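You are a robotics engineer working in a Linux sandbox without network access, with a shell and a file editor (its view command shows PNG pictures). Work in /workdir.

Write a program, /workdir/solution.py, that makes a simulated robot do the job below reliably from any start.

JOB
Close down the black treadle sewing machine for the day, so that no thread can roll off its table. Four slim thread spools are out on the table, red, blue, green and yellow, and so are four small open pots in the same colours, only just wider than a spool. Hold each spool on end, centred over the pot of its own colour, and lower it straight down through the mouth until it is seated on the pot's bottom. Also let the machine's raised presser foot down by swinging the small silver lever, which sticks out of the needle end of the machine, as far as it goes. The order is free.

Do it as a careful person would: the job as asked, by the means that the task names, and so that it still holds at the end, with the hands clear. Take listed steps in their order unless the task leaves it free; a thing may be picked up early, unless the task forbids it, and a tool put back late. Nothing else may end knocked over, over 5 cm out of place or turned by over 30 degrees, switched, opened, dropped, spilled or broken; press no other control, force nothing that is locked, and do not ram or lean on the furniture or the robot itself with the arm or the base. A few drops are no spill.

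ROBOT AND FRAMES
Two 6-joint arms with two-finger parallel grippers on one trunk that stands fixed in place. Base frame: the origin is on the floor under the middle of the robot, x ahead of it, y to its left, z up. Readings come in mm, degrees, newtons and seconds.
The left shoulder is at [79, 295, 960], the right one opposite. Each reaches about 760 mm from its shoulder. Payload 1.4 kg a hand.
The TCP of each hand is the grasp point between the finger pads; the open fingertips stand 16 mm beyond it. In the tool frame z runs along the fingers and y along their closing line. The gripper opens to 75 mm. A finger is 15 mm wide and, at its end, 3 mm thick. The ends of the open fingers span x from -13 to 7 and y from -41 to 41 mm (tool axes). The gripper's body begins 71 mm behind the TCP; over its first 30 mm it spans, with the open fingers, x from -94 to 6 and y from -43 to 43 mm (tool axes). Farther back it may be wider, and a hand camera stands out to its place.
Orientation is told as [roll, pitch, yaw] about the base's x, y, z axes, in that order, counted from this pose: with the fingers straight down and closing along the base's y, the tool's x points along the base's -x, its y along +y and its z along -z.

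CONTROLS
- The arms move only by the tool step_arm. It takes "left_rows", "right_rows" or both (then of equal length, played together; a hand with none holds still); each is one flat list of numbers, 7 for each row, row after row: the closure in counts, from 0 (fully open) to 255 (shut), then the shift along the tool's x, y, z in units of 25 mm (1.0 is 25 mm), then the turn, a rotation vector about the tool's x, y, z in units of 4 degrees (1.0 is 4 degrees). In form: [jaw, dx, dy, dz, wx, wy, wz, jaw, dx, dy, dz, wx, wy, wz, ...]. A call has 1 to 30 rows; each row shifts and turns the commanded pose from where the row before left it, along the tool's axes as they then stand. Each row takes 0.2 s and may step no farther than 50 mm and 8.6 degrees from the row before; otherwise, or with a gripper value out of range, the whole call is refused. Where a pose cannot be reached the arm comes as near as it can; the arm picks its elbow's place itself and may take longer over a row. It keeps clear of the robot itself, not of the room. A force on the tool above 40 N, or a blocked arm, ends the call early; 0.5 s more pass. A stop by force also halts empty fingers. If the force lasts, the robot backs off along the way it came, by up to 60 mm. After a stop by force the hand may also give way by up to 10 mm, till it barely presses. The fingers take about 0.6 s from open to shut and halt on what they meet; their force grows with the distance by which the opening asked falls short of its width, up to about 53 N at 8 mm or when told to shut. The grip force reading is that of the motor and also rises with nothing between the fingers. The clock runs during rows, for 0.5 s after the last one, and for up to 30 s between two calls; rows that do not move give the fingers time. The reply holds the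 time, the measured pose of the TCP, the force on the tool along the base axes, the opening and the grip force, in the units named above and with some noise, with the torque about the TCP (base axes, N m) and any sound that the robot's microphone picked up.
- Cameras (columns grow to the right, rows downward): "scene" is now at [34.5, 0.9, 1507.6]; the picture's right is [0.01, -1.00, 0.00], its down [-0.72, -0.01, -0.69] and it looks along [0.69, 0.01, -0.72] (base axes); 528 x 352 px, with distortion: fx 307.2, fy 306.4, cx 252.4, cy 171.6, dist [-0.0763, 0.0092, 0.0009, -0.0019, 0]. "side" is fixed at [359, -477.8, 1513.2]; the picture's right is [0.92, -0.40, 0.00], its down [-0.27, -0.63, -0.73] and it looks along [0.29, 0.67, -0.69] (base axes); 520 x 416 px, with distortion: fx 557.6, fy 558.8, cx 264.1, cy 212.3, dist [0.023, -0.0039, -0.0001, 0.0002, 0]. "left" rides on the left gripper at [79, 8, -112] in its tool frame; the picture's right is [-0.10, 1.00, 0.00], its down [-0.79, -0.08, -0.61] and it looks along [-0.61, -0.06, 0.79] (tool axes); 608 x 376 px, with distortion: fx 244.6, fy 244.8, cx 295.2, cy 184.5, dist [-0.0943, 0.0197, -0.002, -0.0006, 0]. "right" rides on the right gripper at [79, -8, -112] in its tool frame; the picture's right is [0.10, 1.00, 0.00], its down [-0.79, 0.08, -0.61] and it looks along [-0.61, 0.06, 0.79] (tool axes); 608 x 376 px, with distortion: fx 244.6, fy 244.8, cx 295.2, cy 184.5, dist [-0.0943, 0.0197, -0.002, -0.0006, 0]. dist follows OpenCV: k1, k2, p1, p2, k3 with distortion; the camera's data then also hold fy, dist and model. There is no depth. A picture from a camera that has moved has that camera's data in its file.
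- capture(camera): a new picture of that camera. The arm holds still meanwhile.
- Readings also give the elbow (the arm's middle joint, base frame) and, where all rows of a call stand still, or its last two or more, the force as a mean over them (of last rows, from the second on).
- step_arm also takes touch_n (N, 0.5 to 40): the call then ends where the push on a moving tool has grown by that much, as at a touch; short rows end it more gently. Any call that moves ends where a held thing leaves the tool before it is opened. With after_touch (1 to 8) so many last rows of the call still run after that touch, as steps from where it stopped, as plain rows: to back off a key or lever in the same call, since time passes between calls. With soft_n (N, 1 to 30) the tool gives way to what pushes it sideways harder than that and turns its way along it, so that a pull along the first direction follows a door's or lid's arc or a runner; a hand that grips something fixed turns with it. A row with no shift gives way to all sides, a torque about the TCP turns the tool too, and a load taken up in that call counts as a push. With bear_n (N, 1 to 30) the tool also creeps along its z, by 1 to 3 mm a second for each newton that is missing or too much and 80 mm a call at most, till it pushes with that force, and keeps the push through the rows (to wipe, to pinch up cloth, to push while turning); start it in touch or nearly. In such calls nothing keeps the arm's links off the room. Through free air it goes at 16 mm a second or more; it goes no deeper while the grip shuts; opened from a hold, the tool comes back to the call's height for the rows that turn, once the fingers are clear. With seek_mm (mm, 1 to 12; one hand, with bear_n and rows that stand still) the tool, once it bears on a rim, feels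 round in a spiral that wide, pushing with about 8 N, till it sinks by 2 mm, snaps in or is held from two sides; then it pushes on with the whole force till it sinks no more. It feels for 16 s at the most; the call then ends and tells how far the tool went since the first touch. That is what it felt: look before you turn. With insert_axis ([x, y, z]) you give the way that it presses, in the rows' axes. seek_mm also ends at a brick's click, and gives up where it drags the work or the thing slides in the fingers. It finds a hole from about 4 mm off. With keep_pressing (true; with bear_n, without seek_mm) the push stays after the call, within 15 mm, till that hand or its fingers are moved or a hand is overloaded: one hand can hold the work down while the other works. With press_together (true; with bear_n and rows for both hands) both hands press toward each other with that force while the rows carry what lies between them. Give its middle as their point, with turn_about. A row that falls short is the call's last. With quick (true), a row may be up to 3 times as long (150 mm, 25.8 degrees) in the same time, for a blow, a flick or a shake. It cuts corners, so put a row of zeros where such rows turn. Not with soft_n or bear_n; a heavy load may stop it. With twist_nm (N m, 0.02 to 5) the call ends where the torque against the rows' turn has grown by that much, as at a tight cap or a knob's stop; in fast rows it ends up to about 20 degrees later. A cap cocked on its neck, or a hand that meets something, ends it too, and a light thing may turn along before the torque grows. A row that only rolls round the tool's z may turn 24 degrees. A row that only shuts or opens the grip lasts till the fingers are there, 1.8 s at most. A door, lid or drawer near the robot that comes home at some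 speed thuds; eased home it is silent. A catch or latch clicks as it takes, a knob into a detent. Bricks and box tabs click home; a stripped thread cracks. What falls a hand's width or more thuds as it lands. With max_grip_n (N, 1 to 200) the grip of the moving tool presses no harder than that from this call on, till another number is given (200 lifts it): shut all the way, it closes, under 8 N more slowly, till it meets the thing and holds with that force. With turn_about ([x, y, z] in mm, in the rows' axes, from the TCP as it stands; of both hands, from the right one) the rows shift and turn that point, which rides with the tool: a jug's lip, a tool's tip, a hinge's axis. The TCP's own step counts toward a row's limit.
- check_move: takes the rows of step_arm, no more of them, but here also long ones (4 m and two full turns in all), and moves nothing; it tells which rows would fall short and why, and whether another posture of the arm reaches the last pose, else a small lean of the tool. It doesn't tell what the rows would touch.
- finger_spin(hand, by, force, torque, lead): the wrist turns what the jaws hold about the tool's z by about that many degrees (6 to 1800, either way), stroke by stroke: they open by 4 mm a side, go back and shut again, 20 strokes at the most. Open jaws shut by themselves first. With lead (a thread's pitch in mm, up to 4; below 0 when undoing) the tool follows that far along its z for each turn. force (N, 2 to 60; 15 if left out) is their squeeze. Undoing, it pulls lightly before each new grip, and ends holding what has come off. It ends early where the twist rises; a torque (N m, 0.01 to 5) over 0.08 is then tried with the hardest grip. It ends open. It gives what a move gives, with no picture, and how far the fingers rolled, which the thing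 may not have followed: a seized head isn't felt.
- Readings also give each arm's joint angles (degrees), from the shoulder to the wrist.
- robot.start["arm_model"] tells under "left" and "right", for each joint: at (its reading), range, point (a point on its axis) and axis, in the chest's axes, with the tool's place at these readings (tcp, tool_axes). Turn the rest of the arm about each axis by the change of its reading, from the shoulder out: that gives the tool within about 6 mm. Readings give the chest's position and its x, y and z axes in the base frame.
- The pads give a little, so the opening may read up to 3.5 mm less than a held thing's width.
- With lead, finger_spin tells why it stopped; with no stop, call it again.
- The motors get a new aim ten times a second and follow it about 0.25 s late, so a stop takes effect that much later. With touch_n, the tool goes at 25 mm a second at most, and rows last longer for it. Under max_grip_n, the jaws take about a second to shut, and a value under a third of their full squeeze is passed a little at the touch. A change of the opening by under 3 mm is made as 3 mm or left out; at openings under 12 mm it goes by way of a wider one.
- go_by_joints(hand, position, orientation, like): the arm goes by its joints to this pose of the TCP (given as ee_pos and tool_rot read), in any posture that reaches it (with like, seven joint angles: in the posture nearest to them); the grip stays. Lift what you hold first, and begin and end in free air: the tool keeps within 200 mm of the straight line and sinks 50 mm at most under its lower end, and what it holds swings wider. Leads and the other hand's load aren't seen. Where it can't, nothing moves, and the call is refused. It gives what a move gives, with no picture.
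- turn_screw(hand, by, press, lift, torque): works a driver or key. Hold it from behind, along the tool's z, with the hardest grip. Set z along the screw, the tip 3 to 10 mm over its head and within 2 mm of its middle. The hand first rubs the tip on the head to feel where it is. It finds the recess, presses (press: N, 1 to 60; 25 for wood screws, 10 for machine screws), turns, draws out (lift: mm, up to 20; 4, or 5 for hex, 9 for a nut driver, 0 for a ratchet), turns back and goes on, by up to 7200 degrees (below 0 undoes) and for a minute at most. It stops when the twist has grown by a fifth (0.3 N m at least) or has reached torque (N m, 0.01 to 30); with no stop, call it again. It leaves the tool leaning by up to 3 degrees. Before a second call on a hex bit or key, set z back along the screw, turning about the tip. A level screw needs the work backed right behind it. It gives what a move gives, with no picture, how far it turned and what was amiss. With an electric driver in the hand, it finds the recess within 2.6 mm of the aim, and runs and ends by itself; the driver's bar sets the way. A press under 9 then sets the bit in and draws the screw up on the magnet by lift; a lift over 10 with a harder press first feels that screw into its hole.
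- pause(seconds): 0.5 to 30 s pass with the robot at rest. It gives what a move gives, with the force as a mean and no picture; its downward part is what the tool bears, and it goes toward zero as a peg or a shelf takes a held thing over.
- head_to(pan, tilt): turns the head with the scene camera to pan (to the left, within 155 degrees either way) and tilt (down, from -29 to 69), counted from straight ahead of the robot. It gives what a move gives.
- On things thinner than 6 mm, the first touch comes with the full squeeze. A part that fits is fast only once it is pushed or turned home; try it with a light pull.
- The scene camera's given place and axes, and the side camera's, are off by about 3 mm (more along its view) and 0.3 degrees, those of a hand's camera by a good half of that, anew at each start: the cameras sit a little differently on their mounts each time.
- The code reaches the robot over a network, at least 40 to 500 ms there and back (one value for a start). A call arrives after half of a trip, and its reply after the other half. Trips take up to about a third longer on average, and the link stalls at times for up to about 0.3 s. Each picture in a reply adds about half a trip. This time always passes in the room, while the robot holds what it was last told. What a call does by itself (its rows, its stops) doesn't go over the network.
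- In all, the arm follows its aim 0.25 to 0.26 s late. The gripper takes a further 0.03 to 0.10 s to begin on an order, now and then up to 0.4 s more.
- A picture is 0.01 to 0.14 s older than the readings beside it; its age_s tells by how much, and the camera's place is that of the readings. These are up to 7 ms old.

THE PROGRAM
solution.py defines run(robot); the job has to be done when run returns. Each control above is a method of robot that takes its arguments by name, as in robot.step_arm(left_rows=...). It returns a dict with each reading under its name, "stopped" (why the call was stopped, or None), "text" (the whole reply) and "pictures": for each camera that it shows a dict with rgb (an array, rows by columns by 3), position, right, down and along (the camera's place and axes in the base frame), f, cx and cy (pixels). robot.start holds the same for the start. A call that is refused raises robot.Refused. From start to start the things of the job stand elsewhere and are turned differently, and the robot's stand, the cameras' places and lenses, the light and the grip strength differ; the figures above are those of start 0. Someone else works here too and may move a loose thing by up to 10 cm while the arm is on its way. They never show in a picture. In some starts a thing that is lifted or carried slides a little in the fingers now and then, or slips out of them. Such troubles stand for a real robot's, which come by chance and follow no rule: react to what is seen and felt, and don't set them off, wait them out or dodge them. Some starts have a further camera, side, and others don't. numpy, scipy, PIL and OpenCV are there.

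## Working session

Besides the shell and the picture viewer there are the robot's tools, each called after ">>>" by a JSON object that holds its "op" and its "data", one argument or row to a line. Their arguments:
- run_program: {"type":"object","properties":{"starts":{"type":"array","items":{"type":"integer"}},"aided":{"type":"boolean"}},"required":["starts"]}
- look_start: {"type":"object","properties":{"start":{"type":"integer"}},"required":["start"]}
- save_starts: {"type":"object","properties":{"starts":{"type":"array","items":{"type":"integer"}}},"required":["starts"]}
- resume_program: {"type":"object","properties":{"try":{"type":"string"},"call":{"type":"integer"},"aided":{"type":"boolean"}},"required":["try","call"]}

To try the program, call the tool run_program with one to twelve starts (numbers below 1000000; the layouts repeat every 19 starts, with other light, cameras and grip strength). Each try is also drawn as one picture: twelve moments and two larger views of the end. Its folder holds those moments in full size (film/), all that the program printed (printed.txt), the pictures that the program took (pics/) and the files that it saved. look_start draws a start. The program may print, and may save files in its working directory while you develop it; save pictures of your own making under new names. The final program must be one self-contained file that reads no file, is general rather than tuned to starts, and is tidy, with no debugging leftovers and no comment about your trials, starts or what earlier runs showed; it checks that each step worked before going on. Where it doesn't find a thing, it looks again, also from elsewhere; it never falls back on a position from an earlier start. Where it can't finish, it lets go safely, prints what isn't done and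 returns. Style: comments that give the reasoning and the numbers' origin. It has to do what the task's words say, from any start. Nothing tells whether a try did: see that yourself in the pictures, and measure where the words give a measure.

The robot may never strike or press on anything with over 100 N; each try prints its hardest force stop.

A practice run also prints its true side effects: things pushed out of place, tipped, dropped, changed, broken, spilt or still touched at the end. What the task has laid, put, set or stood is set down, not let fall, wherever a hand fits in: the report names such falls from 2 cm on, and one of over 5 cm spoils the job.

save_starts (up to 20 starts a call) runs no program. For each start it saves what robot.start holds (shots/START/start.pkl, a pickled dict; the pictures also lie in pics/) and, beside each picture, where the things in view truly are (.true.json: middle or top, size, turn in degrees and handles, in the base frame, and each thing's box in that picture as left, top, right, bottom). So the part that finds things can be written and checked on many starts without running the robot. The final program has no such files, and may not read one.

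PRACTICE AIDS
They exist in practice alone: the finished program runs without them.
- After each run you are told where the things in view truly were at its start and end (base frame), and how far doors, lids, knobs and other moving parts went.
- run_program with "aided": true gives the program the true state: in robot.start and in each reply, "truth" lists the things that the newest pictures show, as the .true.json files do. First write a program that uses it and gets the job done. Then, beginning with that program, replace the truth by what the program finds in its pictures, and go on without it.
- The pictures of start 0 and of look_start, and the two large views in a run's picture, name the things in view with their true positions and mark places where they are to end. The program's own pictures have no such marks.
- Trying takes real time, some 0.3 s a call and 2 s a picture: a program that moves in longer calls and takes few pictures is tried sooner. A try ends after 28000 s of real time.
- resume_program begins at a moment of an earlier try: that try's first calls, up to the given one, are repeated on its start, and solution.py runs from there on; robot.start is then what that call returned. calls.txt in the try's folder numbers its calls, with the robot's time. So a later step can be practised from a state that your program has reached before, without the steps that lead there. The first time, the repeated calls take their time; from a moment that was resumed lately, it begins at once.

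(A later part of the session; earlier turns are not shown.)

```bash
cd /workdir && cat src/f_plan.py src/z_dev.py
```

```text
# ---------------------------------------------------------------------------- planning
OPEN = 44.0        # jaws round a spool: 10 mm to spare on each side
GRIP_DEPTH = 18.0  # a seated spool stands 22 mm out of its pot; the fingers take 18 of them
LEVER_OPEN = 29.0  # jaws round the lever's paddle; wider ones would meet the tension knob
LEAN = 7.0         # as a spool enters its pot, so that the near edge of its foot leads the way
PITCHES = (30, 35, 40, 45, 50, 55, 60, 64)  # raised fingers reach farther, but lower the camera


def holding(foot, yaw, pitch):
    """Pose of the TCP that has an upright spool, standing on this point, by its top."""
    axes = hand_axes(yaw, pitch)
    ahead = unit(axes[:, 2] * [1, 1, 0])
    # The pads touch the spool along a line, which is longest near their lowest corner.
    corner = foot + (SPOOL_H - GRIP_DEPTH) * UP + ahead * np.interp(pitch, (30, 60), (1, 4))
    return frame(corner - axes @ [7, 0, 16], axes)


def bearing(start, end):
    return np.degrees(np.arctan2(end[1] - start[1], end[0] - start[0]))


def hull(arm, opening=None):
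    return np.vstack(list(hand_points(arm.side, opening or arm.opening).values()))


def column_gap(points, foot, radius, height):
    """Least distance of points from an upright cylinder; negative inside it."""
    out = np.linalg.norm(points[:, :2] - foot[:2], axis=1) - radius
    up = points[:, 2] - foot[2] - height
    return np.where((out > 0) & (up > 0), np.hypot(out, up), np.maximum(out, up)).min()


def thing_gap(world, points, thing):
    size = (SPOOL_R, SPOOL_H) if thing.kind == "spool" else (POT_R, POT_H)
    return column_gap(points, world.foot(thing), *size)


def fixed_gap(world, points, boxes=MACHINE_BOXES):
    """Least distance of points from the table, the machine and the jar."""
    local = apply(inverse(world.pose(world.machine)), points)[:, None]
    beyond = np.maximum(boxes[:, 0] - local, local - boxes[:, 1])
    gaps = [points[:, 2].min() - TABLE,
            (np.linalg.norm(beyond.clip(0), axis=2) + beyond.max(axis=2).clip(None, 0)).min()]
    if world.jar is not None:
        gaps.append(column_gap(points, world.jar, JAR_R, JAR_H))
    return min(gaps)


def gap(world, points, but=(), boxes=MACHINE_BOXES):
    return min([fixed_gap(world, points, boxes)]
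               + [thing_gap(world, points, t) for t in world.things
                  if t not in but and not t.holder])


def hand_gap(points, others):
    """Distance between two hands, less what lies between their points."""
    return np.linalg.norm(points[::3, None] - others[::3], axis=2).min() - 25


def sight_line(pose, arm, foot):
    return np.linspace(apply(pose, LENS[arm.side]), foot + 12 * UP, 16)[:-2]


def want(value, enough, scale):
    """Cost of falling short."""
    return (np.clip(enough - value, 0, None) / scale) ** 2


def stances(world, arm, thing, grips=None):
    """The ways to hold a spool at this spool's or pot's place, as (pitch, yaw, cost, and the
    further cost that comes from each other spool, each pot, and each pot once it is filled).
    The grips are poses of the TCP, by pitch, for a spool on the origin and a yaw of zero."""
    grips = grips or {pitch: holding(np.zeros(3), 0, pitch) for pitch in PITCHES}
    foot, body, found = world.foot(thing), hull(arm, OPEN), []
    others = [(t, False, world.foot(t), *((SPOOL_R, SPOOL_H) if t.kind == "spool"
                                         else (POT_R, POT_H)))
              for t in world.things if not t.holder]
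    others += [(t, True, world.foot(t), SPOOL_R, SPOOL_H + POT_FLOOR)
               for t in world.things if t.kind == "pot"]
    for pitch, aside in itertools.product(grips, range(-48, 49, 6)):
        pose = frame(foot, turn([0, 0, bearing(arm.base, foot) + aside])) @ grips[pitch]
        slack = min(arm.slack(world.joints_for(arm, shifted(pose, h * UP))) for h in (0, 65))
        if slack < 1:
            continue
        points, line = apply(pose, body), sight_line(pose, arm, foot)
        room = fixed_gap(world, np.vstack([points, points + 45 * UP, points + 90 * UP]))
        cost = pitch / 10 + abs(aside) / 30 + want(slack, 13, 3) + crowding(room - 3)
        extra = {(t, filled): crowding(column_gap(points, *shape))
                 + min(2, want(column_gap(line, *shape), 12, 12))
                 for t, filled, *shape in others if t is not thing}
        found.append((pitch, bearing(arm.base, foot) + aside, cost, extra))
    return found


def crowding(room):
    return want(room, 22, 5) + 100 * (room < 3)


def cheapest(world, options, colour, filled):
    """For each pitch the best of the stances, as (cost, yaw), once these colours are done."""
    best = {}
    for pitch, yaw, cost, extra in options:
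        for (other, as_filled), more in extra.items():
            if other.kind == "spool":
                cost += more * (other.colour not in filled and other.colour != colour)
            else:
                cost += more * (not as_filled or other.colour in filled)
        best[pitch] = min(best.get(pitch, (np.inf,)), (cost, yaw))
    return best


def plan(world, colours, arms):
    """Choose the order in which the hands have most room, and return its first step:
    (colour, arm, pitch, yaw at the spool, yaw at the pot). The pitch stays the same from the
    table to the pot, so that the spool stays upright."""
    options = {(t, arm): stances(world, arm, t) for c in colours
               for t in (world.spools[c], world.pots[c]) for arm in arms}
    done = frozenset(c for c in COLOURS if world.spools[c].pot)

    @functools.cache
    def step(colour, filled):
        ways = [(1000, None)]
        for arm in arms:
            take, put = (cheapest(world, options[t, arm], colour, filled)
                         for t in (world.spools[colour], world.pots[colour]))
            ways += [(take[p][0] + put[p][0], (colour, arm, p, take[p][1], put[p][1]))
                     for p in take if p in put]
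        return min(ways, key=lambda way: way[0])

    order = min(itertools.permutations(colours), key=lambda order: sum(
        step(c, done | frozenset(order[:k]))[0] * (1 - 0.01 * k) for k, c in enumerate(order)))
    cost, first = step(order[0], done)
    if cost > 100:
        raise Trouble(f"no hand has the reach and the room for the {order[0]} spool and pot")
    return first


def lookout(world, arm, spots, busy):
    """Pose from which this hand's camera watches the spots across the view of the other hand,
    which works at the poses `busy`. A single camera tells distance poorly."""
    other = arm.partner
    work = np.vstack([apply(shifted(p, h * UP), hull(other, OPEN)) for p in busy for h in (0, 90)])
    body, middle, ways = hull(arm, 75), np.mean(spots, axis=0), []
    for away, aside, pitch, height in itertools.product(
            (280, 330, 390, 460), range(-45, 46, 15), (30, 45), (170, 230)):
        yaw = bearing(arm.base, middle) + aside
        axes = hand_axes(yaw, pitch)
        lens = middle - away * unit(axes[:, 2] * [1, 1, 0]) + height * UP
        pose = frame(lens - axes @ LENS[arm.side], axes)
        if arm.slack(world.joints_for(arm, pose)) < 6:
            continue
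        points = apply(pose, body)
        across = min(abs(np.cross(axes[:, 1], p[:3, 1])[2]) for p in busy)
        cost = (away / 100 + height / 150 + want(across, 1, 0.3)
                + crowding((gap(world, points) - 15) / 2) + crowding((hand_gap(points, work) - 40) / 3))
        for spot in spots:
            line = sight_line(pose, arm, spot)
            near = [t for t in world.things if np.linalg.norm((world.foot(t) - spot)[:2]) < 10]
            cost += min(3, want(gap(world, line + 10 * UP, near), 15, 8))
        ways.append((cost, pose))
    cost, pose = min(ways, key=lambda way: way[0], default=(np.inf, None))
    return pose if cost < 100 else None


def paddle(world, angle):
    """Pose of the paddle's middle when the lever is swung down by this angle."""
    return world.pose(world.machine) @ frame(PIVOT, turn([angle, 0, 0])) @ frame(PADDLE)


def pinching(world, angle, slant, *pitches):
    """Pose of the TCP that holds the paddle by its long edges. The closing line may slant across
    the paddle, which lets the hand come from the side. About that line the paddle pivots between
    the pads, from the first pitch, with the foot raised, to the last, with it down."""
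    middle = paddle(world, angle)
    pitch = np.interp(angle, (0, LEVER_SWING), (pitches[-1], pitches[0]))
    axes = middle[:3, :3] @ turn([0, slant, 0]) @ hand_axes(90, pitch)
    # The pads end 13 mm beyond the TCP, and a slant sets the paddle's far edge 4 mm back.
    return frame(apply(middle, np.array([-1, -3, 0])) - 4 * axes[:, 2], axes)


def drawn_back(pose, distance=70):
    """Back and up in the plane of the pads, which lifts the camera over the pots."""
    return pose @ frame(distance * np.array([-0.6, 0, -0.8]))


def lever_stance(world, arms):
    """The arm, and the slant and pitches, with the most reach and room for swinging the lever."""
    def cost(arm, pose):
        poses = [drawn_back(pose, distance) for distance in (0, 35, 70)]
        slack = min(arm.slack(world.joints_for(arm, p)) for p in poses)
        if slack < 0:
            return np.inf
        points = np.vstack([apply(p, hull(arm, LEVER_OPEN)) for p in poses])
        return (crowding(min(thing_gap(world, points, t) for t in world.things))
                + want(fixed_gap(world, points, MACHINE_BOXES[:-1]), 5, 1.5)
                + want(points[:, 2].min(), TABLE + 14, 4) + want(slack, 16, 6))

    pitches, ways = np.arange(-10, 90, 3), [(100, None, None)]
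    pivoting = ((pitches[:, None] - pitches) / 35) ** 2  # the pads' friction resists it
    for arm, slant in itertools.product(arms, range(-48, 25, 4)):
        raised, down = ([cost(arm, pinching(world, angle, slant, p)) for p in pitches]
                        for angle in (LEVER_SWING, 0))
        costs = np.add.outer(raised, down) + pivoting + (slant / 30) ** 2
        best = np.unravel_index(costs.argmin(), costs.shape)
        ways.append((costs[best], arm, (slant, *pitches[list(best)])))
    _, arm, stance = min(ways, key=lambda way: way[0])
    if arm is None:
        raise Trouble("no hand has the reach and the room for the lever")
    return arm, stance


def eased(rows):
    """Shares of a way that start and end softly, for the soft joints would swing."""
    return (1 - np.cos(np.linspace(0, np.pi, int(1.6 * rows) + 3)[1:])) / 2


def joint_line(arm, start, end, pace):
    """Joint angles from start to end, at most `pace` mm or so a row."""
    change = untwist(inverse(arm.fk(start)) @ arm.fk(end))
    rows = max(np.linalg.norm(change[:3]) / pace, abs(end - start).max() * 7 / pace)
    return list(start + eased(rows)[:, None] * (end - start))


def straight_line(world, arm, goal, pace):
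    """Joint angles that take the TCP to a pose near by along a straight line."""
    here = world.tool(arm)
    shift, spin = goal[:3, 3] - here[:3, 3], untwist(inverse(here) @ goal)[3:]
    rows = max(np.linalg.norm(shift), 5 * np.linalg.norm(spin)) / pace
    return [world.joints_for(arm, frame(here[:3, 3] + t * shift, here[:3, :3] @ turn(t * spin)))
            for t in eased(rows)]


def route(world, arm, goal):
    """Joint angles that take the hand, and what it holds, to a pose: straight if that leaves
    room, else by way of places that are higher and nearer to the shoulder."""
    other = arm.partner
    body, beside, pace = hull(arm), apply(world.tool(other), hull(other)), 25
    for spool in world.spools.values():
        if spool.holder == arm.side:
            in_hand = inverse(world.tool(arm)) @ world.pose(spool)
            body, pace = np.vstack([body, apply(in_hand, SHAPES["spool"])]), 14

    def room(q):
        points = apply(world.tool_at(arm, q), body)
        return min(gap(world, points), hand_gap(points, beside))

    def aloft(pose, back, height):
        ahead = unit(pose[:3, 2] * [1, 1, 0])
        return shifted(pose, max(0, height - pose[2, 3]) * UP - back * ahead)

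    here, ways = world.tool(arm), []
    enough = min(30, room(arm.q) - 1, room(world.joints_for(arm, goal)) - 1)
    for steps in ([], [(0, 900)], [(0, 900), (100, 940)], [(60, 0), (160, 960)],
                  [(0, 900), (150, 960), (200, 1080)]):
        poses = [aloft(here, *s) for s in steps] + [aloft(goal, *s) for s in steps[::-1]] + [goal]
        knots = [arm.q] + [world.joints_for(arm, p) for p in poses]
        if min(arm.slack(q) for q in knots[1:]) > -3:
            path = sum((joint_line(arm, a, b, pace) for a, b in zip(knots, knots[1:])), [])
            ways.append((min(min(map(room, path)), enough), path))
            if ways[-1][0] == enough:
                break
    least, path = max(ways, key=lambda way: way[0], default=(-np.inf, None))
    if least < min(5, enough):
        raise Trouble(f"the {arm.side} hand has no free way")
    return path


# ======== dev only
import pickle, traceback, time as _time
np.set_printoptions(precision=1, suppress=True, linewidth=250)
_LOG = []; _WALL = {}; _T0 = _time.time()
_TR = None
def note(*a):
    global _TR
    if _TR is None: _TR = open(globals().get('TRACE', 'trace.txt'), 'w')
    print(*a, file=_TR, flush=True)
def _strip(r):
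    r = dict(r)
    if r.get('pictures'): r['pictures'] = {k: {**v, 'rgb': cv2.imencode('.png', np.asarray(v['rgb'], np.uint8))[1]} for k, v in r['pictures'].items()}
    return r
class Spy:
    def __init__(self, robot):
        self.robot, self.start, self.Refused, self.n, self.truth = robot, robot.start, robot.Refused, 0, []
        _LOG.append(('start', {}, _strip(robot.start)))
    def __getattr__(self, name):
        def call(**kw):
            self.n += 1; w0 = _time.time()
            try: r = getattr(self.robot, name)(**kw)
            except self.Refused as e:
                _LOG.append((name, kw, str(e))); note(self.n, name, 'REFUSED', e); raise
            _LOG.append((name, kw, _strip(r))); _WALL.setdefault(name, []).append(_time.time() - w0)
            if r.get('truth'): self.truth = r['truth']
            if name != 'capture':
                lv = [t['now'] for t in self.truth if 'lever' in t['name'] and t['now'] < 49.5]
                side = kw.get('hand') or ('left' if 'left_rows' in kw else 'right')
                extra = {k: v for k, v in kw.items() if 'rows' not in k and k not in ('hand', 'position', 'orientation', 'like')}
                snd = [l for l in r.get('text', '').split('\n') if 'sound' in l.lower() or 'heard' in l.lower()]
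                note(self.n, name[:4], side[0].upper(), len(kw.get(side + '_rows', [])) // 7, extra or '', 't%.0f' % r['time'], r[side + '_ee_pos'], 'F', r.get(side + '_mean force') or r[side + '_wrist_force'], 'w', r[side + '_grip_width'], r[side + '_finger_force'], (r['stopped'] or '')[:90], *snd, *(['lever', lv[0], 'est', JOB.lever] if lv else []))
            return r
        return call
def short(t): return 'M' if t.kind == 'machine' else t.colour[0] + t.kind[0]
def overlay(w):
    p = w.picture; S = 2
    im = cv2.resize(np.asarray(p.data['rgb'], np.uint8), None, fx=S, fy=S, interpolation=cv2.INTER_CUBIC)
    views = w.clear_views(w.x)
    for t in w.things + [w.machine] * (w.machine.anchor is not None):
        for colour, pts, nr, px in w.contours(t, w.seen_from(t), views[t]):
            off = p.edges(colour, px, nr, 2)[0]
            for q, o in zip(px, off): cv2.circle(im, tuple(((q + .5) * S - .5).round().astype(int).tolist()), 1, (255, 255, 255) if abs(o) < 1.5 else (255, 0, 255), -1)
    for arm in w.arms.values():
        if arm.side != w.name:
            for q in p.project(apply(inverse(w.camera(w.name)) @ w.tool(arm), hull(arm))): cv2.circle(im, tuple(((q + .5) * S - .5).round().astype(int).tolist()), 1, (0, 255, 255), -1)
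    return im
_fit, _recheck = World.fit, World.recheck
def _dfit(self, things, x, reaches):
    r = _fit(self, things, x, reaches)
    if len(reaches) == 5: self.counts = r[2]
    return r
def _drecheck(self, thing, *a):
    r = _recheck(self, thing, *a)
    if r: self.moved.append(thing)
    return r
World.fit, World.recheck = _dfit, _drecheck
_look = World.look
def _dlook(self, name):
    t0 = _time.process_time(); before = self.camera(name) if name != 'scene' else None
    self.moved = []
    seen, missing = _look(self, name)
    o = [self.robot.n, 'LOOK', name, ' '.join('%s%s%d/%d' % (short(t), '' if t in seen else '!' if t in missing else '?', *c) for t, c in self.counts.items())]
    if self.moved: o += ['MOVED', [short(t) for t in self.moved]]
    if before is not None: o += ['dcam', untwist(inverse(before) @ self.camera(name)).round(1)]
    for c in COLOURS:
        s, p = self.spools[c], self.pots[c]
        if s.holder and p.anchor is not None:
            f = lambda x: self.pose(s, x)[:3, 3] - self.pose(p, x)[:3, 3]
            B = self.arms[s.holder].heading(); d = B @ f(self.x) - POT_H * UP
            o += ['| rel', d, 'tilt', np.degrees(B[:2] @ self.pose(s)[:3, 2]), 'inhand', apply(inverse(self.tool(self.arms[s.holder])) @ self.pose(s), SPOOL_H * UP)]
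    note(*o, '%.1fs' % (_time.process_time() - t0))
    if globals().get('OVER'): OVER(self)
    return seen, missing
World.look = _dlook
def _wrap(name):
    f = getattr(Job, name)
    def g(self, *a, **k):
        note('==', name, *[getattr(x, 'name', None) or getattr(x, 'side', None) or (round(x, 1) if isinstance(x, float) else x) for x in a if not isinstance(x, np.ndarray) and not callable(x)])
        try: return f(self, *a, **k)
        except Trouble as e: note('TROUBLE in', name, e); raise
        finally:
            if name in ('survey', 'put'): note('   est', *['%s%s' % (short(t), self.world.foot(t)) for t in self.world.things], 'M', self.world.machine.anchor is not None and self.world.foot(self.world.machine), 'jar', self.world.jar)
    setattr(Job, name, g)
for _n in ('survey', 'search', 'take', 'put', 'enter', 'clear_hands', 'lower_foot', 'grip_lever', 'swing_lever', 'set_down', 'stand_up', 'confirm_seated'):
    if hasattr(Job, _n): _wrap(_n)
def run(robot):
    global JOB
    JOB = Job(Spy(robot))
    try: (globals().get('EXPERIMENT') or Job.run)(JOB)
    except Exception as e: note(traceback.format_exc()); print('EXC', repr(e))
    finally:
        note('WALL', round(_time.time() - _T0), 'cpu', round(_time.process_time()), {k: (len(v), round(sum(v))) for k, v in _WALL.items()})
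        if not globals().get('REPLAY'): pickle.dump(_LOG, open('log.pkl', 'wb'))
_follow = Arm.follow
def _dfollow(self, path, **k):
    q0, c0 = self.q.copy(), self.command.copy()
    r = _follow(self, path, **k)
    if globals().get('JOINTS'):
        f = lambda v: ' '.join('%6.2f' % x for x in v)
        note('      want', f(path[-1] - q0), '| got', f(self.q - q0), '| cmd-q', f(self.command - self.q), '| miss', (self.fk(self.q) - self.fk(path[-1]))[:3, 3])
    return r
Arm.follow = _dfollow
```

```bash
cd /workdir && cat src/g_job.py; cat tv.sh tv2.sh replay.py t16.py build.sh
```

```text
# ---------------------------------------------------------------------------- the job
GRIP_N = 22  # holds a spool from swinging and does it no harm
CARRY = POT_H + 24  # a spool's foot at this height clears the spools that stand in their pots
PARKED = {"left": frame([250, 480, 1050], hand_axes(20, 30)),  # out of the head's view
          "right": frame([300, -330, 1000], hand_axes(0, 45))}
HEAD_VIEWS = ((0, 50), (-18, 46), (18, 54), (0, 62))


class Job:
    def __init__(self, robot):
        self.robot = robot
        left, right = Arm(robot, "left"), Arm(robot, "right")
        left.partner, right.partner = right, left
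        self.arms = {"left": left, "right": right}
        self.world = World(robot, self.arms)
        self.eyes = []  # the cameras that watch the present step
        self.lever = LEVER_SWING  # as it was last felt
        self.foot_down = False
        self.tries = dict.fromkeys(COLOURS, 0)
        self.in_order = False  # whether the last step left the hands free and everything known

    # ---- moving
    def load(self, arm):
        return next((s for s in self.world.spools.values() if s.holder == arm.side), None)

    def follow(self, arm, path, **options):
        stopped = arm.follow(path, **options)
        self.world.follow_arms()
        spool = self.load(arm)
        if spool and arm.opening < 15:
            spool.lose()
            raise Trouble(f"the {spool.name} has slipped out of the fingers")
        if stopped:
            raise Trouble(f"the {arm.side} arm was {stopped}")

    def travel(self, arm, goal):
        with contextlib.suppress(self.robot.Refused):  # only mends the rows' slight drift
            arm.go(arm.fk(arm.command))
        self.follow(arm, route(self.world, arm, goal))

    def slide(self, arm, goal, pace=8, **options):
        path = straight_line(self.world, arm, goal, pace)
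        if arm.slack(path[-1]) < -4:
            raise Trouble(f"the {arm.side} arm is at the end of its reach")
        self.follow(arm, path, **options)

    def rise(self, arm, height):
        goal = shifted(self.world.tool(arm), height * UP)
        self.follow(arm, straight_line(self.world, arm, goal, 8))

    def settle(self, arm, goal, tolerance, watch, legs=6):
        """Move the TCP to a goal, which every look revises."""
        for _ in range(legs):
            self.slide(arm, goal())
            watch()
            miss = (goal() - self.world.tool(arm))[:3, 3]
            if np.hypot(*miss[:2]) < tolerance and abs(miss[2]) < tolerance:
                return
        raise Trouble(f"the {arm.side} hand stays {np.linalg.norm(miss):.1f} mm off its aim")

    def park(self, arm):
        if not self.world.machine.known:
            arm.go(PARKED[arm.side])  # the hands begin well above the table
        elif np.linalg.norm((self.world.tool(arm) - PARKED[arm.side])[:3, 3]) > 40:
            self.travel(arm, PARKED[arm.side])

    # ---- looking
    def watch(self, things, names=None):
        """Look with the cameras; each of the things has to be seen by one of them."""
        def unseen():
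            seen = set().union(*(self.world.look(name)[0] for name in names or self.eyes))
            return [thing for thing in things if thing not in seen]

        if unseen():
            self.world.look("scene")  # the head may show where it has gone
            for thing in unseen():
                raise Trouble(f"the {thing.name} is not seen where it was")

    def view(self, arm, spots):
        """Look at these spots with a hand's camera, from some way off. Returns whether it could."""
        pose = lookout(self.world, arm, spots, [self.world.tool(arm.partner)])
        if pose is not None:
            self.travel(arm, pose)
            self.world.look(arm.side)
        return pose is not None

    def survey(self):
        """Find the machine and the loose things with the head, turning it if need be."""
        world = self.world
        for pan, tilt in HEAD_VIEWS:
            self.arms["left"].hear(self.robot.head_to(pan=pan, tilt=tilt))
            if not world.machine.known:
                world.capture("scene")
                pose = find_machine(world)
                if pose is None:
                    continue
                world.place(world.machine, pose, [9, 9, 0, 0, 0, 2.5])
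            for thing in world.look("scene")[1] - {world.machine}:
                if not thing.pot:
                    thing.lose()
            if world.jar is None:
                world.jar = find_jar(world)
            find_things(world)
            world.look("scene")
            if len(world.things) == 8 and world.jar is not None:
                return
        if not world.machine.known:
            raise Trouble("the sewing machine is not to be seen")
        self.arms["left"].hear(self.robot.head_to(pan=HEAD_VIEWS[0][0], tilt=HEAD_VIEWS[0][1]))
        for arm in self.arms.values():
            if len(world.things) < 8:
                self.search(arm)

    def search(self, arm):
        """Look for what is missing with a hand's camera. A spool may be in its pot already."""
        world = self.world
        lost = [s for s in world.spools.values() if not s.known and world.pots[s.colour].known]
        spots = [world.foot(world.pots[s.colour]) for s in lost]
        if not self.view(arm, spots or [apply(world.pose(world.machine), BARE_TABLE.mean(axis=0))]):
            return
        for spool in lost:
            self.confirm_seated(spool, [arm.side])
        find_things(world)
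        world.look(arm.side)
        self.park(arm)

    def confirm_seated(self, spool, names):
        """Do these cameras show the spool standing on its pot's bottom? If not, it is lost."""
        world = self.world
        world.seat(spool)
        seen = set().union(*(world.look(name)[0] for name in names))
        if not ({spool, spool.pot} <= seen and abs(world.foot(spool)[2] - TABLE - POT_FLOOR) < 3):
            spool.lose()
        return spool.known

    def post(self, arm, spots, busy):
        """Set the other hand where its camera watches this arm's work from the side."""
        world, other = self.world, arm.partner
        pose = lookout(world, other, spots, busy)
        self.eyes = [arm.side, "scene" if pose is None else other.side]
        if pose is None:
            return self.park(other)
        if hand_gap(apply(pose, hull(other)), apply(world.tool(arm), hull(arm))) < 60:
            self.park(arm)
        self.travel(other, pose)
        world.look(other.side)

    # ---- the spools
    def take(self, arm, spool, yaw, pitch):
        world, planned = self.world, self.world.foot(spool)

        def over(height, back=0):
            pose = holding(world.foot(spool), yaw, pitch)
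            return shifted(pose, height * UP - back * unit(pose[:3, 2] * [1, 1, 0]))

        def watch(names=None):
            self.watch([spool], names)
            if np.linalg.norm(world.foot(spool) - planned) > 20:
                raise Trouble(f"the {spool.name} has been moved")
            if gap(world, apply(over(0), hull(arm, OPEN)), [spool]) < 1:
                raise Trouble(f"there is no room round the {spool.name}")

        arm.grip(OPEN)
        self.travel(arm, over(100, 70))
        watch([arm.side])
        # This look has shown the arm's errors, which change what it can reach.
        _, _, pitch, yaw, _ = plan(world, [spool.colour], [arm])
        self.travel(arm, over(55, 10))
        watch()
        self.settle(arm, lambda: over(GRIP_DEPTH + 10), 4.5, lambda: watch([arm.side]))
        self.settle(arm, lambda: over(0), 2.5, watch)
        arm.grip(0, GRIP_N)
        # The pads give up to 3.5 mm, and the spool is 23 to 25 mm across.
        if not 17 < arm.opening < 28:
            raise Trouble(f"the fingers shut to {arm.opening:.0f} mm on the {spool.name}")
        world.attach(spool, arm.side)
        world.loosen(spool, [0.7, 2.5, 0.7, 2, 1, 0])  # the closing pads centre it
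        self.rise(arm, CARRY)
        self.watch([spool])

    def upright(self, arm, spool, foot):
        """Pose of the TCP at which the held spool stands upright on this point."""
        held = self.world.pose(spool)
        return frame(foot, turn_onto(held[:3, 2], UP)) @ shifted(self.world.tool(arm), -held[:3, 3])

    def enter(self, arm, spool, pot, watch):
        """Bring the held spool's foot through the pot's mouth. The arm scatters as much as the
        spool has play, so the spool leans a little: its near edge dips in first, and is drawn
        against the near wall, which centres it. Only the aim across that way has to be exact."""
        world = self.world

        def place():  # of the foot from the middle of the mouth: outward, to the left, up
            return arm.heading() @ (world.foot(spool) - world.foot(pot) - POT_H * UP)

        def leaning(at):
            foot = world.foot(pot) + POT_H * UP + at @ arm.heading()
            lean = frame(foot, turn(-LEAN * arm.heading()[1]))
            return lean @ shifted(self.upright(arm, spool, foot), -foot)

        def nudge(way):
            goal = arm.nudged(apply(inverse(world.tool(arm)), world.foot(spool)), way)
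            self.follow(arm, joint_line(arm, arm.q, goal, 3.5), free=False)

        def steer(outward, upward):
            nudge(([outward, 0, upward] - place()) * [1, 0, 1])

        for aside in (0, 0, 0.6, -0.6, 0, 1.2, -1.2, 0):  # the estimate may be off by this much
            start = np.array([4, aside, 7])
            self.slide(arm, leaning(start), pace=6)
            for _ in range(5):
                watch()
                miss = start - place()
                if (abs(miss) > [3.5, 3, 5]).any() or abs(world.pose(spool)[:3, 2] @ arm.heading()[1]) > 0.05:
                    self.slide(arm, leaning(start), pace=6)
                elif abs(miss[1]) > 0.45:
                    nudge(miss * [0, 1, 0])
                else:
                    break
            else:
                watch()
            if abs(start - place())[1] > 1.2:
                continue
            steer(3, -3.5)  # the soft arm bears on the rim with 1 N or so
            steer(-4.5, -4)
            steer(place()[0] - 2, -9)
            world.loosen(pot, 3 * World.STANDING)
            watch()
            if -4.5 < place()[2] < -2.5:  # the far edge may only just hang on the rim
                nudge([-4, 0, -5])
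                world.loosen(pot, 2 * World.STANDING)
                watch()
            if place()[2] < -4.5:
                return
            self.rise(arm, 8 - place()[2])
            world.loosen(pot, World.STANDING)
        raise Trouble(f"the {spool.name} does not go into its pot")

    def put(self, arm, spool, pot):
        world, planned = self.world, self.world.foot(pot)

        def watch():
            self.watch([spool, pot])
            if np.linalg.norm(world.foot(pot) - planned) > 30:
                raise Trouble(f"the {pot.name} has been moved")
            if gap(world, apply(self.upright(arm, spool, world.foot(pot)), hull(arm, OPEN)), [pot]) < 0:
                raise Trouble(f"there is no room round the {pot.name}")

        grip = self.upright(arm, spool, np.zeros(3))
        grip = twist([0, 0, 0, 0, 0, -bearing([0, 0], grip[:3, 2])]) @ grip
        filled = {c for c in COLOURS if world.spools[c].pot}
        cost, yaw = cheapest(world, stances(world, arm, pot, {0: grip}), spool.colour,
                             filled).get(0, (np.inf, None))
        if cost > 100:
            raise Trouble(f"the {arm.side} hand has no reach or room at the {pot.name}")
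        self.travel(arm, frame(planned + CARRY * UP, turn([0, 0, yaw])) @ grip)
        watch()
        self.enter(arm, spool, pot, watch)
        # Aiming 4 mm below the floor seats the spool for sure, with under 2 N.
        for height in (POT_FLOOR + 15, POT_FLOOR - 4, POT_FLOOR - 8):
            self.slide(arm, self.upright(arm, spool, world.foot(pot) + height * UP), 4, free=False)
            world.loosen(pot, 1.5 * World.STANDING)
            watch()
            if world.foot(spool)[2] < TABLE + POT_FLOOR + 1:
                return
        # If the spool has slid up in the fingers, they meet the rim just before it is down.
        if world.foot(spool)[2] > TABLE + POT_FLOOR + 10:
            raise Trouble(f"the {spool.name} does not go down to the pot's bottom")

    def set_down(self, arm, spool):
        """Stand the held spool on a free spot of the table near by."""
        world, below = self.world, self.world.foot(spool) * [1, 1, 0] + TABLE * UP

        def cost(foot):
            pose = self.upright(arm, spool, foot)
            room = gap(world, np.vstack([apply(pose, hull(arm, OPEN)), foot + 35 * UP])) - SPOOL_R
            return (np.linalg.norm(foot - below) / 50 + crowding(room)
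                    + want(arm.slack(world.joints_for(arm, pose)), 13, 2))

        spots = world.grid(below, 180, 15)[:, :3, 3]
        foot = min(spots[world.on_table(spots, 30)], key=cost, default=below)
        self.travel(arm, self.upright(arm, spool, foot + CARRY * UP))
        for height in (15, -4):
            self.watch([], [arm.side])
            self.slide(arm, self.upright(arm, spool, foot + height * UP), 5, free=False)
        arm.grip(OPEN)
        world.place(spool, frame(np.r_[world.foot(spool)[:2], TABLE]), 3 * World.STANDING)

    def store_next(self, colours):
        world = self.world
        colour, arm, pitch, take_yaw, put_yaw = plan(world, colours, list(self.arms.values()))
        self.tries[colour] += 1
        spool, pot = world.spools[colour], world.pots[colour]
        spots = [world.foot(spool), world.foot(pot)]
        self.post(arm, spots, [holding(spots[0], take_yaw, pitch), holding(spots[1], put_yaw, pitch)])
        self.take(arm, spool, take_yaw, pitch)
        try:
            self.put(arm, spool, pot)
        except Trouble as trouble:
            print(trouble)
            if spool.holder:
                self.rise(arm, TABLE + CARRY - world.foot(spool)[2])
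                self.watch([spool, pot], {*self.eyes, "scene"})
                self.put(arm, spool, pot)
        arm.grip(OPEN)
        spool.lose()
        self.rise(arm, max(10, TABLE + SPOOL_H + 35 - world.tool(arm)[2, 3]))
        if not self.confirm_seated(spool, self.eyes):
            raise Trouble(f"the {spool.name} is not seated in its pot")

    def store_spools(self):
        world = self.world
        while colours := [c for c in COLOURS if not world.spools[c].pot and self.tries[c] < 4]:
            found = [c for c in colours if world.spools[c].known and world.pots[c].known]
            if not found:
                self.tries[colours[0]] += 1
                raise Trouble(f"the {colours[0]} spool or pot is not to be found")
            self.store_next(found)

    # ---- the lever
    def grip_lever(self, arm, stance):
        """Take the paddle. If the pads miss its far edge, they shut too far; then go deeper."""
        def goal(deeper, back=0):
            return drawn_back(pinching(self.world, self.lever, *stance) @ frame(deeper * UP), back)

        width = 2 * PADDLE_HALF @ abs(turn([0, stance[0], 0])[0])
        self.settle(arm, lambda: goal(0, 25), 3.5, lambda: self.watch([self.world.machine]))
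        for deeper in (0, 3, 6):
            arm.grip(LEVER_OPEN)
            with contextlib.suppress(Trouble):  # a finger may brush the machine; the width tells
                self.settle(arm, lambda: goal(deeper), 2, lambda: self.watch([]), legs=3)
            arm.grip(0, 28)
            if width - 1.2 < arm.opening < width + 5:
                return
        raise Trouble(f"the fingers shut to {arm.opening:.0f} mm on the lever")

    def swing_lever(self, arm, stance):
        """Swing the held paddle up in strokes, pulling harder wherever it stalls, till it is at
        the place of its stop and a firm pull takes it no farther. It clicks just before that."""
        world = self.world

        def stroke(aim, pull):
            along = unit((paddle(world, aim - 1) - paddle(world, aim))[:3, 3])
            q = world.joints_for(arm, pinching(world, aim, *stance) @ offset)
            # The pull is eased off within the call: a stalled arm would else end as blocked, go
            # slack and drag the lever back. Nor will the hand jump as it opens.
            taut, easy = arm.straining(q, pull * along), arm.straining(q, 1.2 * along)
            shares = eased(3)[:, None]
            arm.send([*(arm.command + shares * (taut - arm.command)), taut, taut,
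                      *(taut + shares * (easy - taut))])
            self.watch([])
            if arm.opening < 7:
                raise Trouble("the lever has slipped out of the fingers")
            self.lever = min(np.arange(-15, LEVER_SWING + 15, 0.5), key=lambda angle: np.linalg.norm(
                (pinching(world, angle, *stance) @ offset - world.tool(arm))[:3, 3]))

        self.watch([])
        offset = frame((inverse(pinching(world, self.lever, *stance)) @ world.tool(arm))[:3, 3])
        pull, arm.sounds = 3.5, ""
        while pull < 25:
            before = self.lever
            stroke(before - np.clip(before + 5, 5, 14), pull)
            firm = pull > (6 if "click" in arm.sounds else 11)
            if firm and self.lever < 7 and before - self.lever < 1.5:
                return
            pull += 1.5 * (before - self.lever < 8)
        raise Trouble(f"the lever sticks {self.lever:.0f} degrees before its stop")

    def lower_foot(self):
        world = self.world
        arm, _ = lever_stance(world, self.arms.values())
        self.park(arm.partner)
        self.eyes = [arm.side]
        arm.grip(LEVER_OPEN)
        # Close to the lever the camera sees too little to tell the arm's errors from scratch.
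        self.view(arm, [apply(world.pose(world.machine), np.array([BED_X[0], BED_Y[0], 0]))])
        _, stance = lever_stance(world, [arm])
        self.lever = np.clip(self.lever, 0, LEVER_SWING)
        self.travel(arm, drawn_back(pinching(world, self.lever, *stance)))
        try:
            self.grip_lever(arm, stance)
            self.swing_lever(arm, stance)
            self.foot_down = True
        finally:
            arm.grip(LEVER_OPEN - 3)
            self.follow(arm, straight_line(world, arm, drawn_back(world.tool(arm)), 6), free=False)

    # ---- the whole
    def clear_hands(self):
        """Set down what is held, and take both hands up and out of the way."""
        world = self.world
        for arm in self.arms.values():
            if self.load(arm):
                self.rise(arm, max(0, TABLE + CARRY - world.foot(self.load(arm))[2]))
                self.set_down(arm, self.load(arm))
            arm.grip(max(OPEN, arm.opening))
            if world.tool(arm)[2, 3] < TABLE + 100:
                self.rise(arm, TABLE + 105 - world.tool(arm)[2, 3])
        for arm in sorted(self.arms.values(), key=lambda arm: world.tool(arm)[2, 3]):
            self.park(arm)

    def persist(self, step, attempts):
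        """Try a step; after any trouble, clear the hands and look at everything afresh."""
        for _ in range(attempts):
            try:
                if not self.in_order:
                    self.clear_hands()
                    self.survey()
                self.in_order = False
                step()
                self.in_order = True
                return
            except (Trouble, self.robot.Refused) as trouble:
                print(trouble)

    def finish(self):
        self.clear_hands()
        self.survey()

    def run(self):
        self.persist(self.store_spools, 8)
        self.persist(self.lower_foot, 3)
        self.persist(self.finish, 2)
        for colour, spool in self.world.spools.items():
            if not (spool.pot and spool.known):
                print(f"Not done: the {colour} spool is not seen in its pot.")
        if not self.foot_down:
            print("Not done: the presser foot is not down.")


def run(robot):
    Job(robot).run()
#!/bin/bash
# compact trace: tv.sh RUN from to
if [ "$1" = r ]; then f=replay.txt; else f=$(ls -d runs/$1*)/trace.txt; fi
sed -E 's/ [0-9.]+s$//; s/dcam \[[^]]*\]//; s/ +/ /g; s/\[ /[/g; s/ \]/]/g' $f | sed -n "${2:-1},${3:-999}p" | cut -c1-230
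#!/bin/bash
# very compact trace: tv2.sh RUN from_call to_call
f=$(ls -d runs/$1*)/trace.txt; [ "$1" = r ] && f=replay.txt
awk -v a=$2 -v b=$3 '{ if ($1 ~ /^[0-9]+$/) n=$1; if (n>=a && n<=b) print }' $f | sed -E 's/ [0-9.]+s$//; s/dcam \[[^]]*\]//; s/ +/ /g; s/\[ /[/g; s/ \]/]/g; s/ F \[[^]]*\] w [0-9.]+ [0-9.]+//; s/ sd \[[^]]*\]//; s/ M[?!]?[0-9]+\/[0-9]+//' | sed -E "$4" | cut -c1-200
"""replay.py RUN [n1,n2..] : feed the logged replies to the present code; overlays of these call numbers to v/o_N.png"""
import sys,glob,pickle,cv2,numpy as np
from PIL import Image
def unstrip(r):
    r=dict(r)
    if r.get('pictures'): r['pictures']={k:{**v,'rgb':cv2.imdecode(v['rgb'],1)} for k,v in r['pictures'].items()}
    return r
class Fake:
    class Refused(Exception): pass
    def __init__(self,run): self.log=pickle.load(open(sorted(glob.glob(f'runs/{run}*/log.pkl'))[0],'rb')); self.start=unstrip(self.log[0][2]); self.k=0
    def __getattr__(self,name):
        def call(**kw):
            self.k+=1
            if self.k>=len(self.log): raise SystemExit
            n,k,r=self.log[self.k]
            if n!=name or k.get('camera')!=kw.get('camera'): print('diverged at',self.k,n,name); raise SystemExit
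            if isinstance(r,str): raise self.Refused(r)
            return unstrip(r)
        return call
def load(extra=''):
    G={'TRACE':'replay.txt','REPLAY':True}
    text=''.join(open(f).read() for f in sorted(glob.glob('src/[a-z]_*.py')))+extra; open('ALL.py','w').write(text)
    exec(compile(text,'ALL.py','exec'),G); return G
if __name__=='__main__':
    G=load(open(sys.argv[3]).read() if len(sys.argv)>3 else ''); want=[int(x) for x in sys.argv[2].split(',')] if len(sys.argv)>2 else []
    def over(w):
        if w.robot.n in want: Image.fromarray(G['overlay'](w)).save(f'v/o_{w.robot.n}.png')
        if want and w.robot.n>=max(want): raise SystemExit
    G['OVER']=over
    G['run'](Fake(sys.argv[1]))
# overlays from the open-loop replay: t16.py RUN n1,n2 [crop]
import sys,numpy as np,ol,cv2
from PIL import Image
want=[int(x) for x in sys.argv[2].split(',')]; tiles=[]
def hook(G,job,w,spy):
    if spy.n in want:
        im=G['overlay'](w); print(spy.n,w.name,{G['short'](t):c for t,c in w.counts.items()},'swell',w.x[96:].round(2))
        if len(sys.argv)>3:
            s=[t for t in w.things if t.holder] or [w.spools[sys.argv[3]]]; c=(w.picture.project(G['apply'](w.seen_from(s[0]),np.zeros((1,3))))[0]*2).astype(int)
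            im=cv2.copyMakeBorder(im,300,300,300,300,0)[c[1]+100:c[1]+500,c[0]+50:c[0]+550]
        tiles.append(im if len(sys.argv)>3 else cv2.resize(im,(1000,618),interpolation=cv2.INTER_AREA))
    if spy.n>=max(want):
        k=3 if len(sys.argv)>3 else 2
        while len(tiles)%k and len(tiles)>k: tiles.append(tiles[0]*0)
        Image.fromarray(np.vstack([np.hstack(tiles[i:i+k]) for i in range(0,len(tiles),k)])).save('v/z.png'); sys.exit()
ol.go(sys.argv[1],hook=hook)
#!/bin/bash
# build.sh [final | extra.py]
cd /workdir
if [ "$1" = final ]; then cat src/[a-y]_*.py > solution.py; else cat src/[a-z]_*.py $1 > solution.py; fi
python3 -m py_compile solution.py && wc -l solution.py
```

```bash
cd /workdir && ls runs/ | tail -12; ./tv.sh 019_start9090 1 400 | grep -n -E "==|TROUBLE|est" | head -70
```

```text
018_start48
018_start50
019_start100003
019_start1001
019_start2017
019_start30303
019_start4452
019_start57791
019_start60008
019_start7129
019_start812345
019_start9090
1:== clear_hands
6:== survey
20:== search left
29:== search right
38: est rs[461.8 166. 760.] bs[578.8 106. 760.] gs[619.1 57.2 760.] ys[668.4 31.8 760.] rp[431.4 105.8 760.] bp[522.1 55.5 760.] gp[572.2 19.5 760.] yp[688.3 -77.6 760.] M [712.9 216.3 760.] jar [784. -160. 760.]
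43:== take left red spool -18.4 30
62:== put left red spool red pot
67:== enter left red spool red pot
85: est rs[426.3 107.7 763.8] bs[576.8 105.8 760.] gs[617.3 56.6 760.] ys[666.3 31. 760.] rp[425.2 107.7 760.] bp[520.6 55.1 760.] gp[570.4 19.5 760.] yp[686.4 -77.2 760.] M [710.9 215.3 760.] jar [784. -160. 760.]
88:== confirm_seated red spool ['left', 'right']
94:== take left green spool -17.6 40
115:== put left green spool green pot
120:== enter left green spool green pot
138: est rs[426.9 106.9 764.3] bs[578.5 103.8 760.] gs[565.7 22.3 764.1] ys[667.6 29.2 760.] rp[426.6 106.8 760.] bp[522.6 53.8 760.] gp[564.8 22.4 760.] yp[686.9 -79. 760.] M [712.2 213.9 760.] jar [784. -160. 760.]
141:== confirm_seated green spool ['left', 'right']
147:== take left blue spool -20.7 30
154:TROUBLE in take the blue spool is not seen where it was
155:== clear_hands
163:== survey
167: est rs[426.2 106.6 764.5] bs[578.1 103.5 760.] gs[565. 21.9 763.6] ys[667.3 28.9 760.] rp[426. 106.5 760.] bp[522.2 53.4 760.] gp[564.7 21.8 760.] yp[686.6 -79.6 760.] M [711.8 213.4 760.] jar [784. -160. 760.]
171:== take left blue spool -20.8 30
185:TROUBLE in take the blue spool is not seen where it was
186:== clear_hands
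195:== survey
199: est rs[426. 106.4 764.3] bs[577.7 103.2 760.] gs[565.1 21.7 763.6] ys[666.8 28.6 760.] rp[425.8 106.3 760.] bp[522. 53.3 760.] gp[564.6 21.5 760.] yp[686.3 -79.8 760.] M [711.5 213.1 760.] jar [784. -160. 760.]
203:== take left blue spool -20.8 30
217:TROUBLE in take the blue spool is not seen where it was
218:== clear_hands
227:== survey
231: est rs[425.9 106.1 763.9] bs[577.5 103. 760.] gs[565. 21.6 763.6] ys[666.5 28.3 760.] rp[425.7 106. 760.] bp[521.9 53.1 760.] gp[564.5 21.3 760.] yp[686.1 -80.1 760.] M [711.2 212.9 760.] jar [784. -160. 760.]
235:== take left blue spool -20.8 30
251:TROUBLE in take the blue spool is not seen where it was
252:== clear_hands
261:== survey
265: est rs[425.9 106.1 763.8] bs[577.3 103. 760.] gs[565. 21.7 763.5] ys[666.2 28.4 760.] rp[425.7 106. 760.] bp[521.9 53.2 760.] gp[564.4 21.3 760.] yp[686. -80.1 760.] M [711.1 212.8 760.] jar [784. -160. 760.]
270:== take right yellow spool 28.4 55
289:== put right yellow spool yellow pot
295:== enter right yellow spool yellow pot
319: est rs[426.2 105. 763.9] bs[577.9 101.9 760.] gs[565.3 20.3 763.6] ys[674.7 -84.8 764.4] rp[426.3 105.1 760.] bp[521.3 51.5 760.] gp[564.5 19.9 760.] yp[674.9 -84.6 760.] M [711.3 211.2 760.] jar [784. -160. 760.]
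322:== confirm_seated yellow spool ['right', 'left']
325:== lower_foot
336:== grip_lever left (-48, np.int64(-1), np.int64(8))
343:== swing_lever left (-48, np.int64(-1), np.int64(8))
361:== clear_hands
367:== survey
371: est rs[426.2 105. 764.] bs[577.9 102. 760.] gs[565.4 20.2 763.6] ys[675.3 -84.7 764.] rp[426.2 105.2 760.] bp[521.4 51.5 760.] gp[564.6 19.8 760.] yp[675.2 -84.5 760.] M [711.3 211.3 760.] jar [784. -160. 760.]
```

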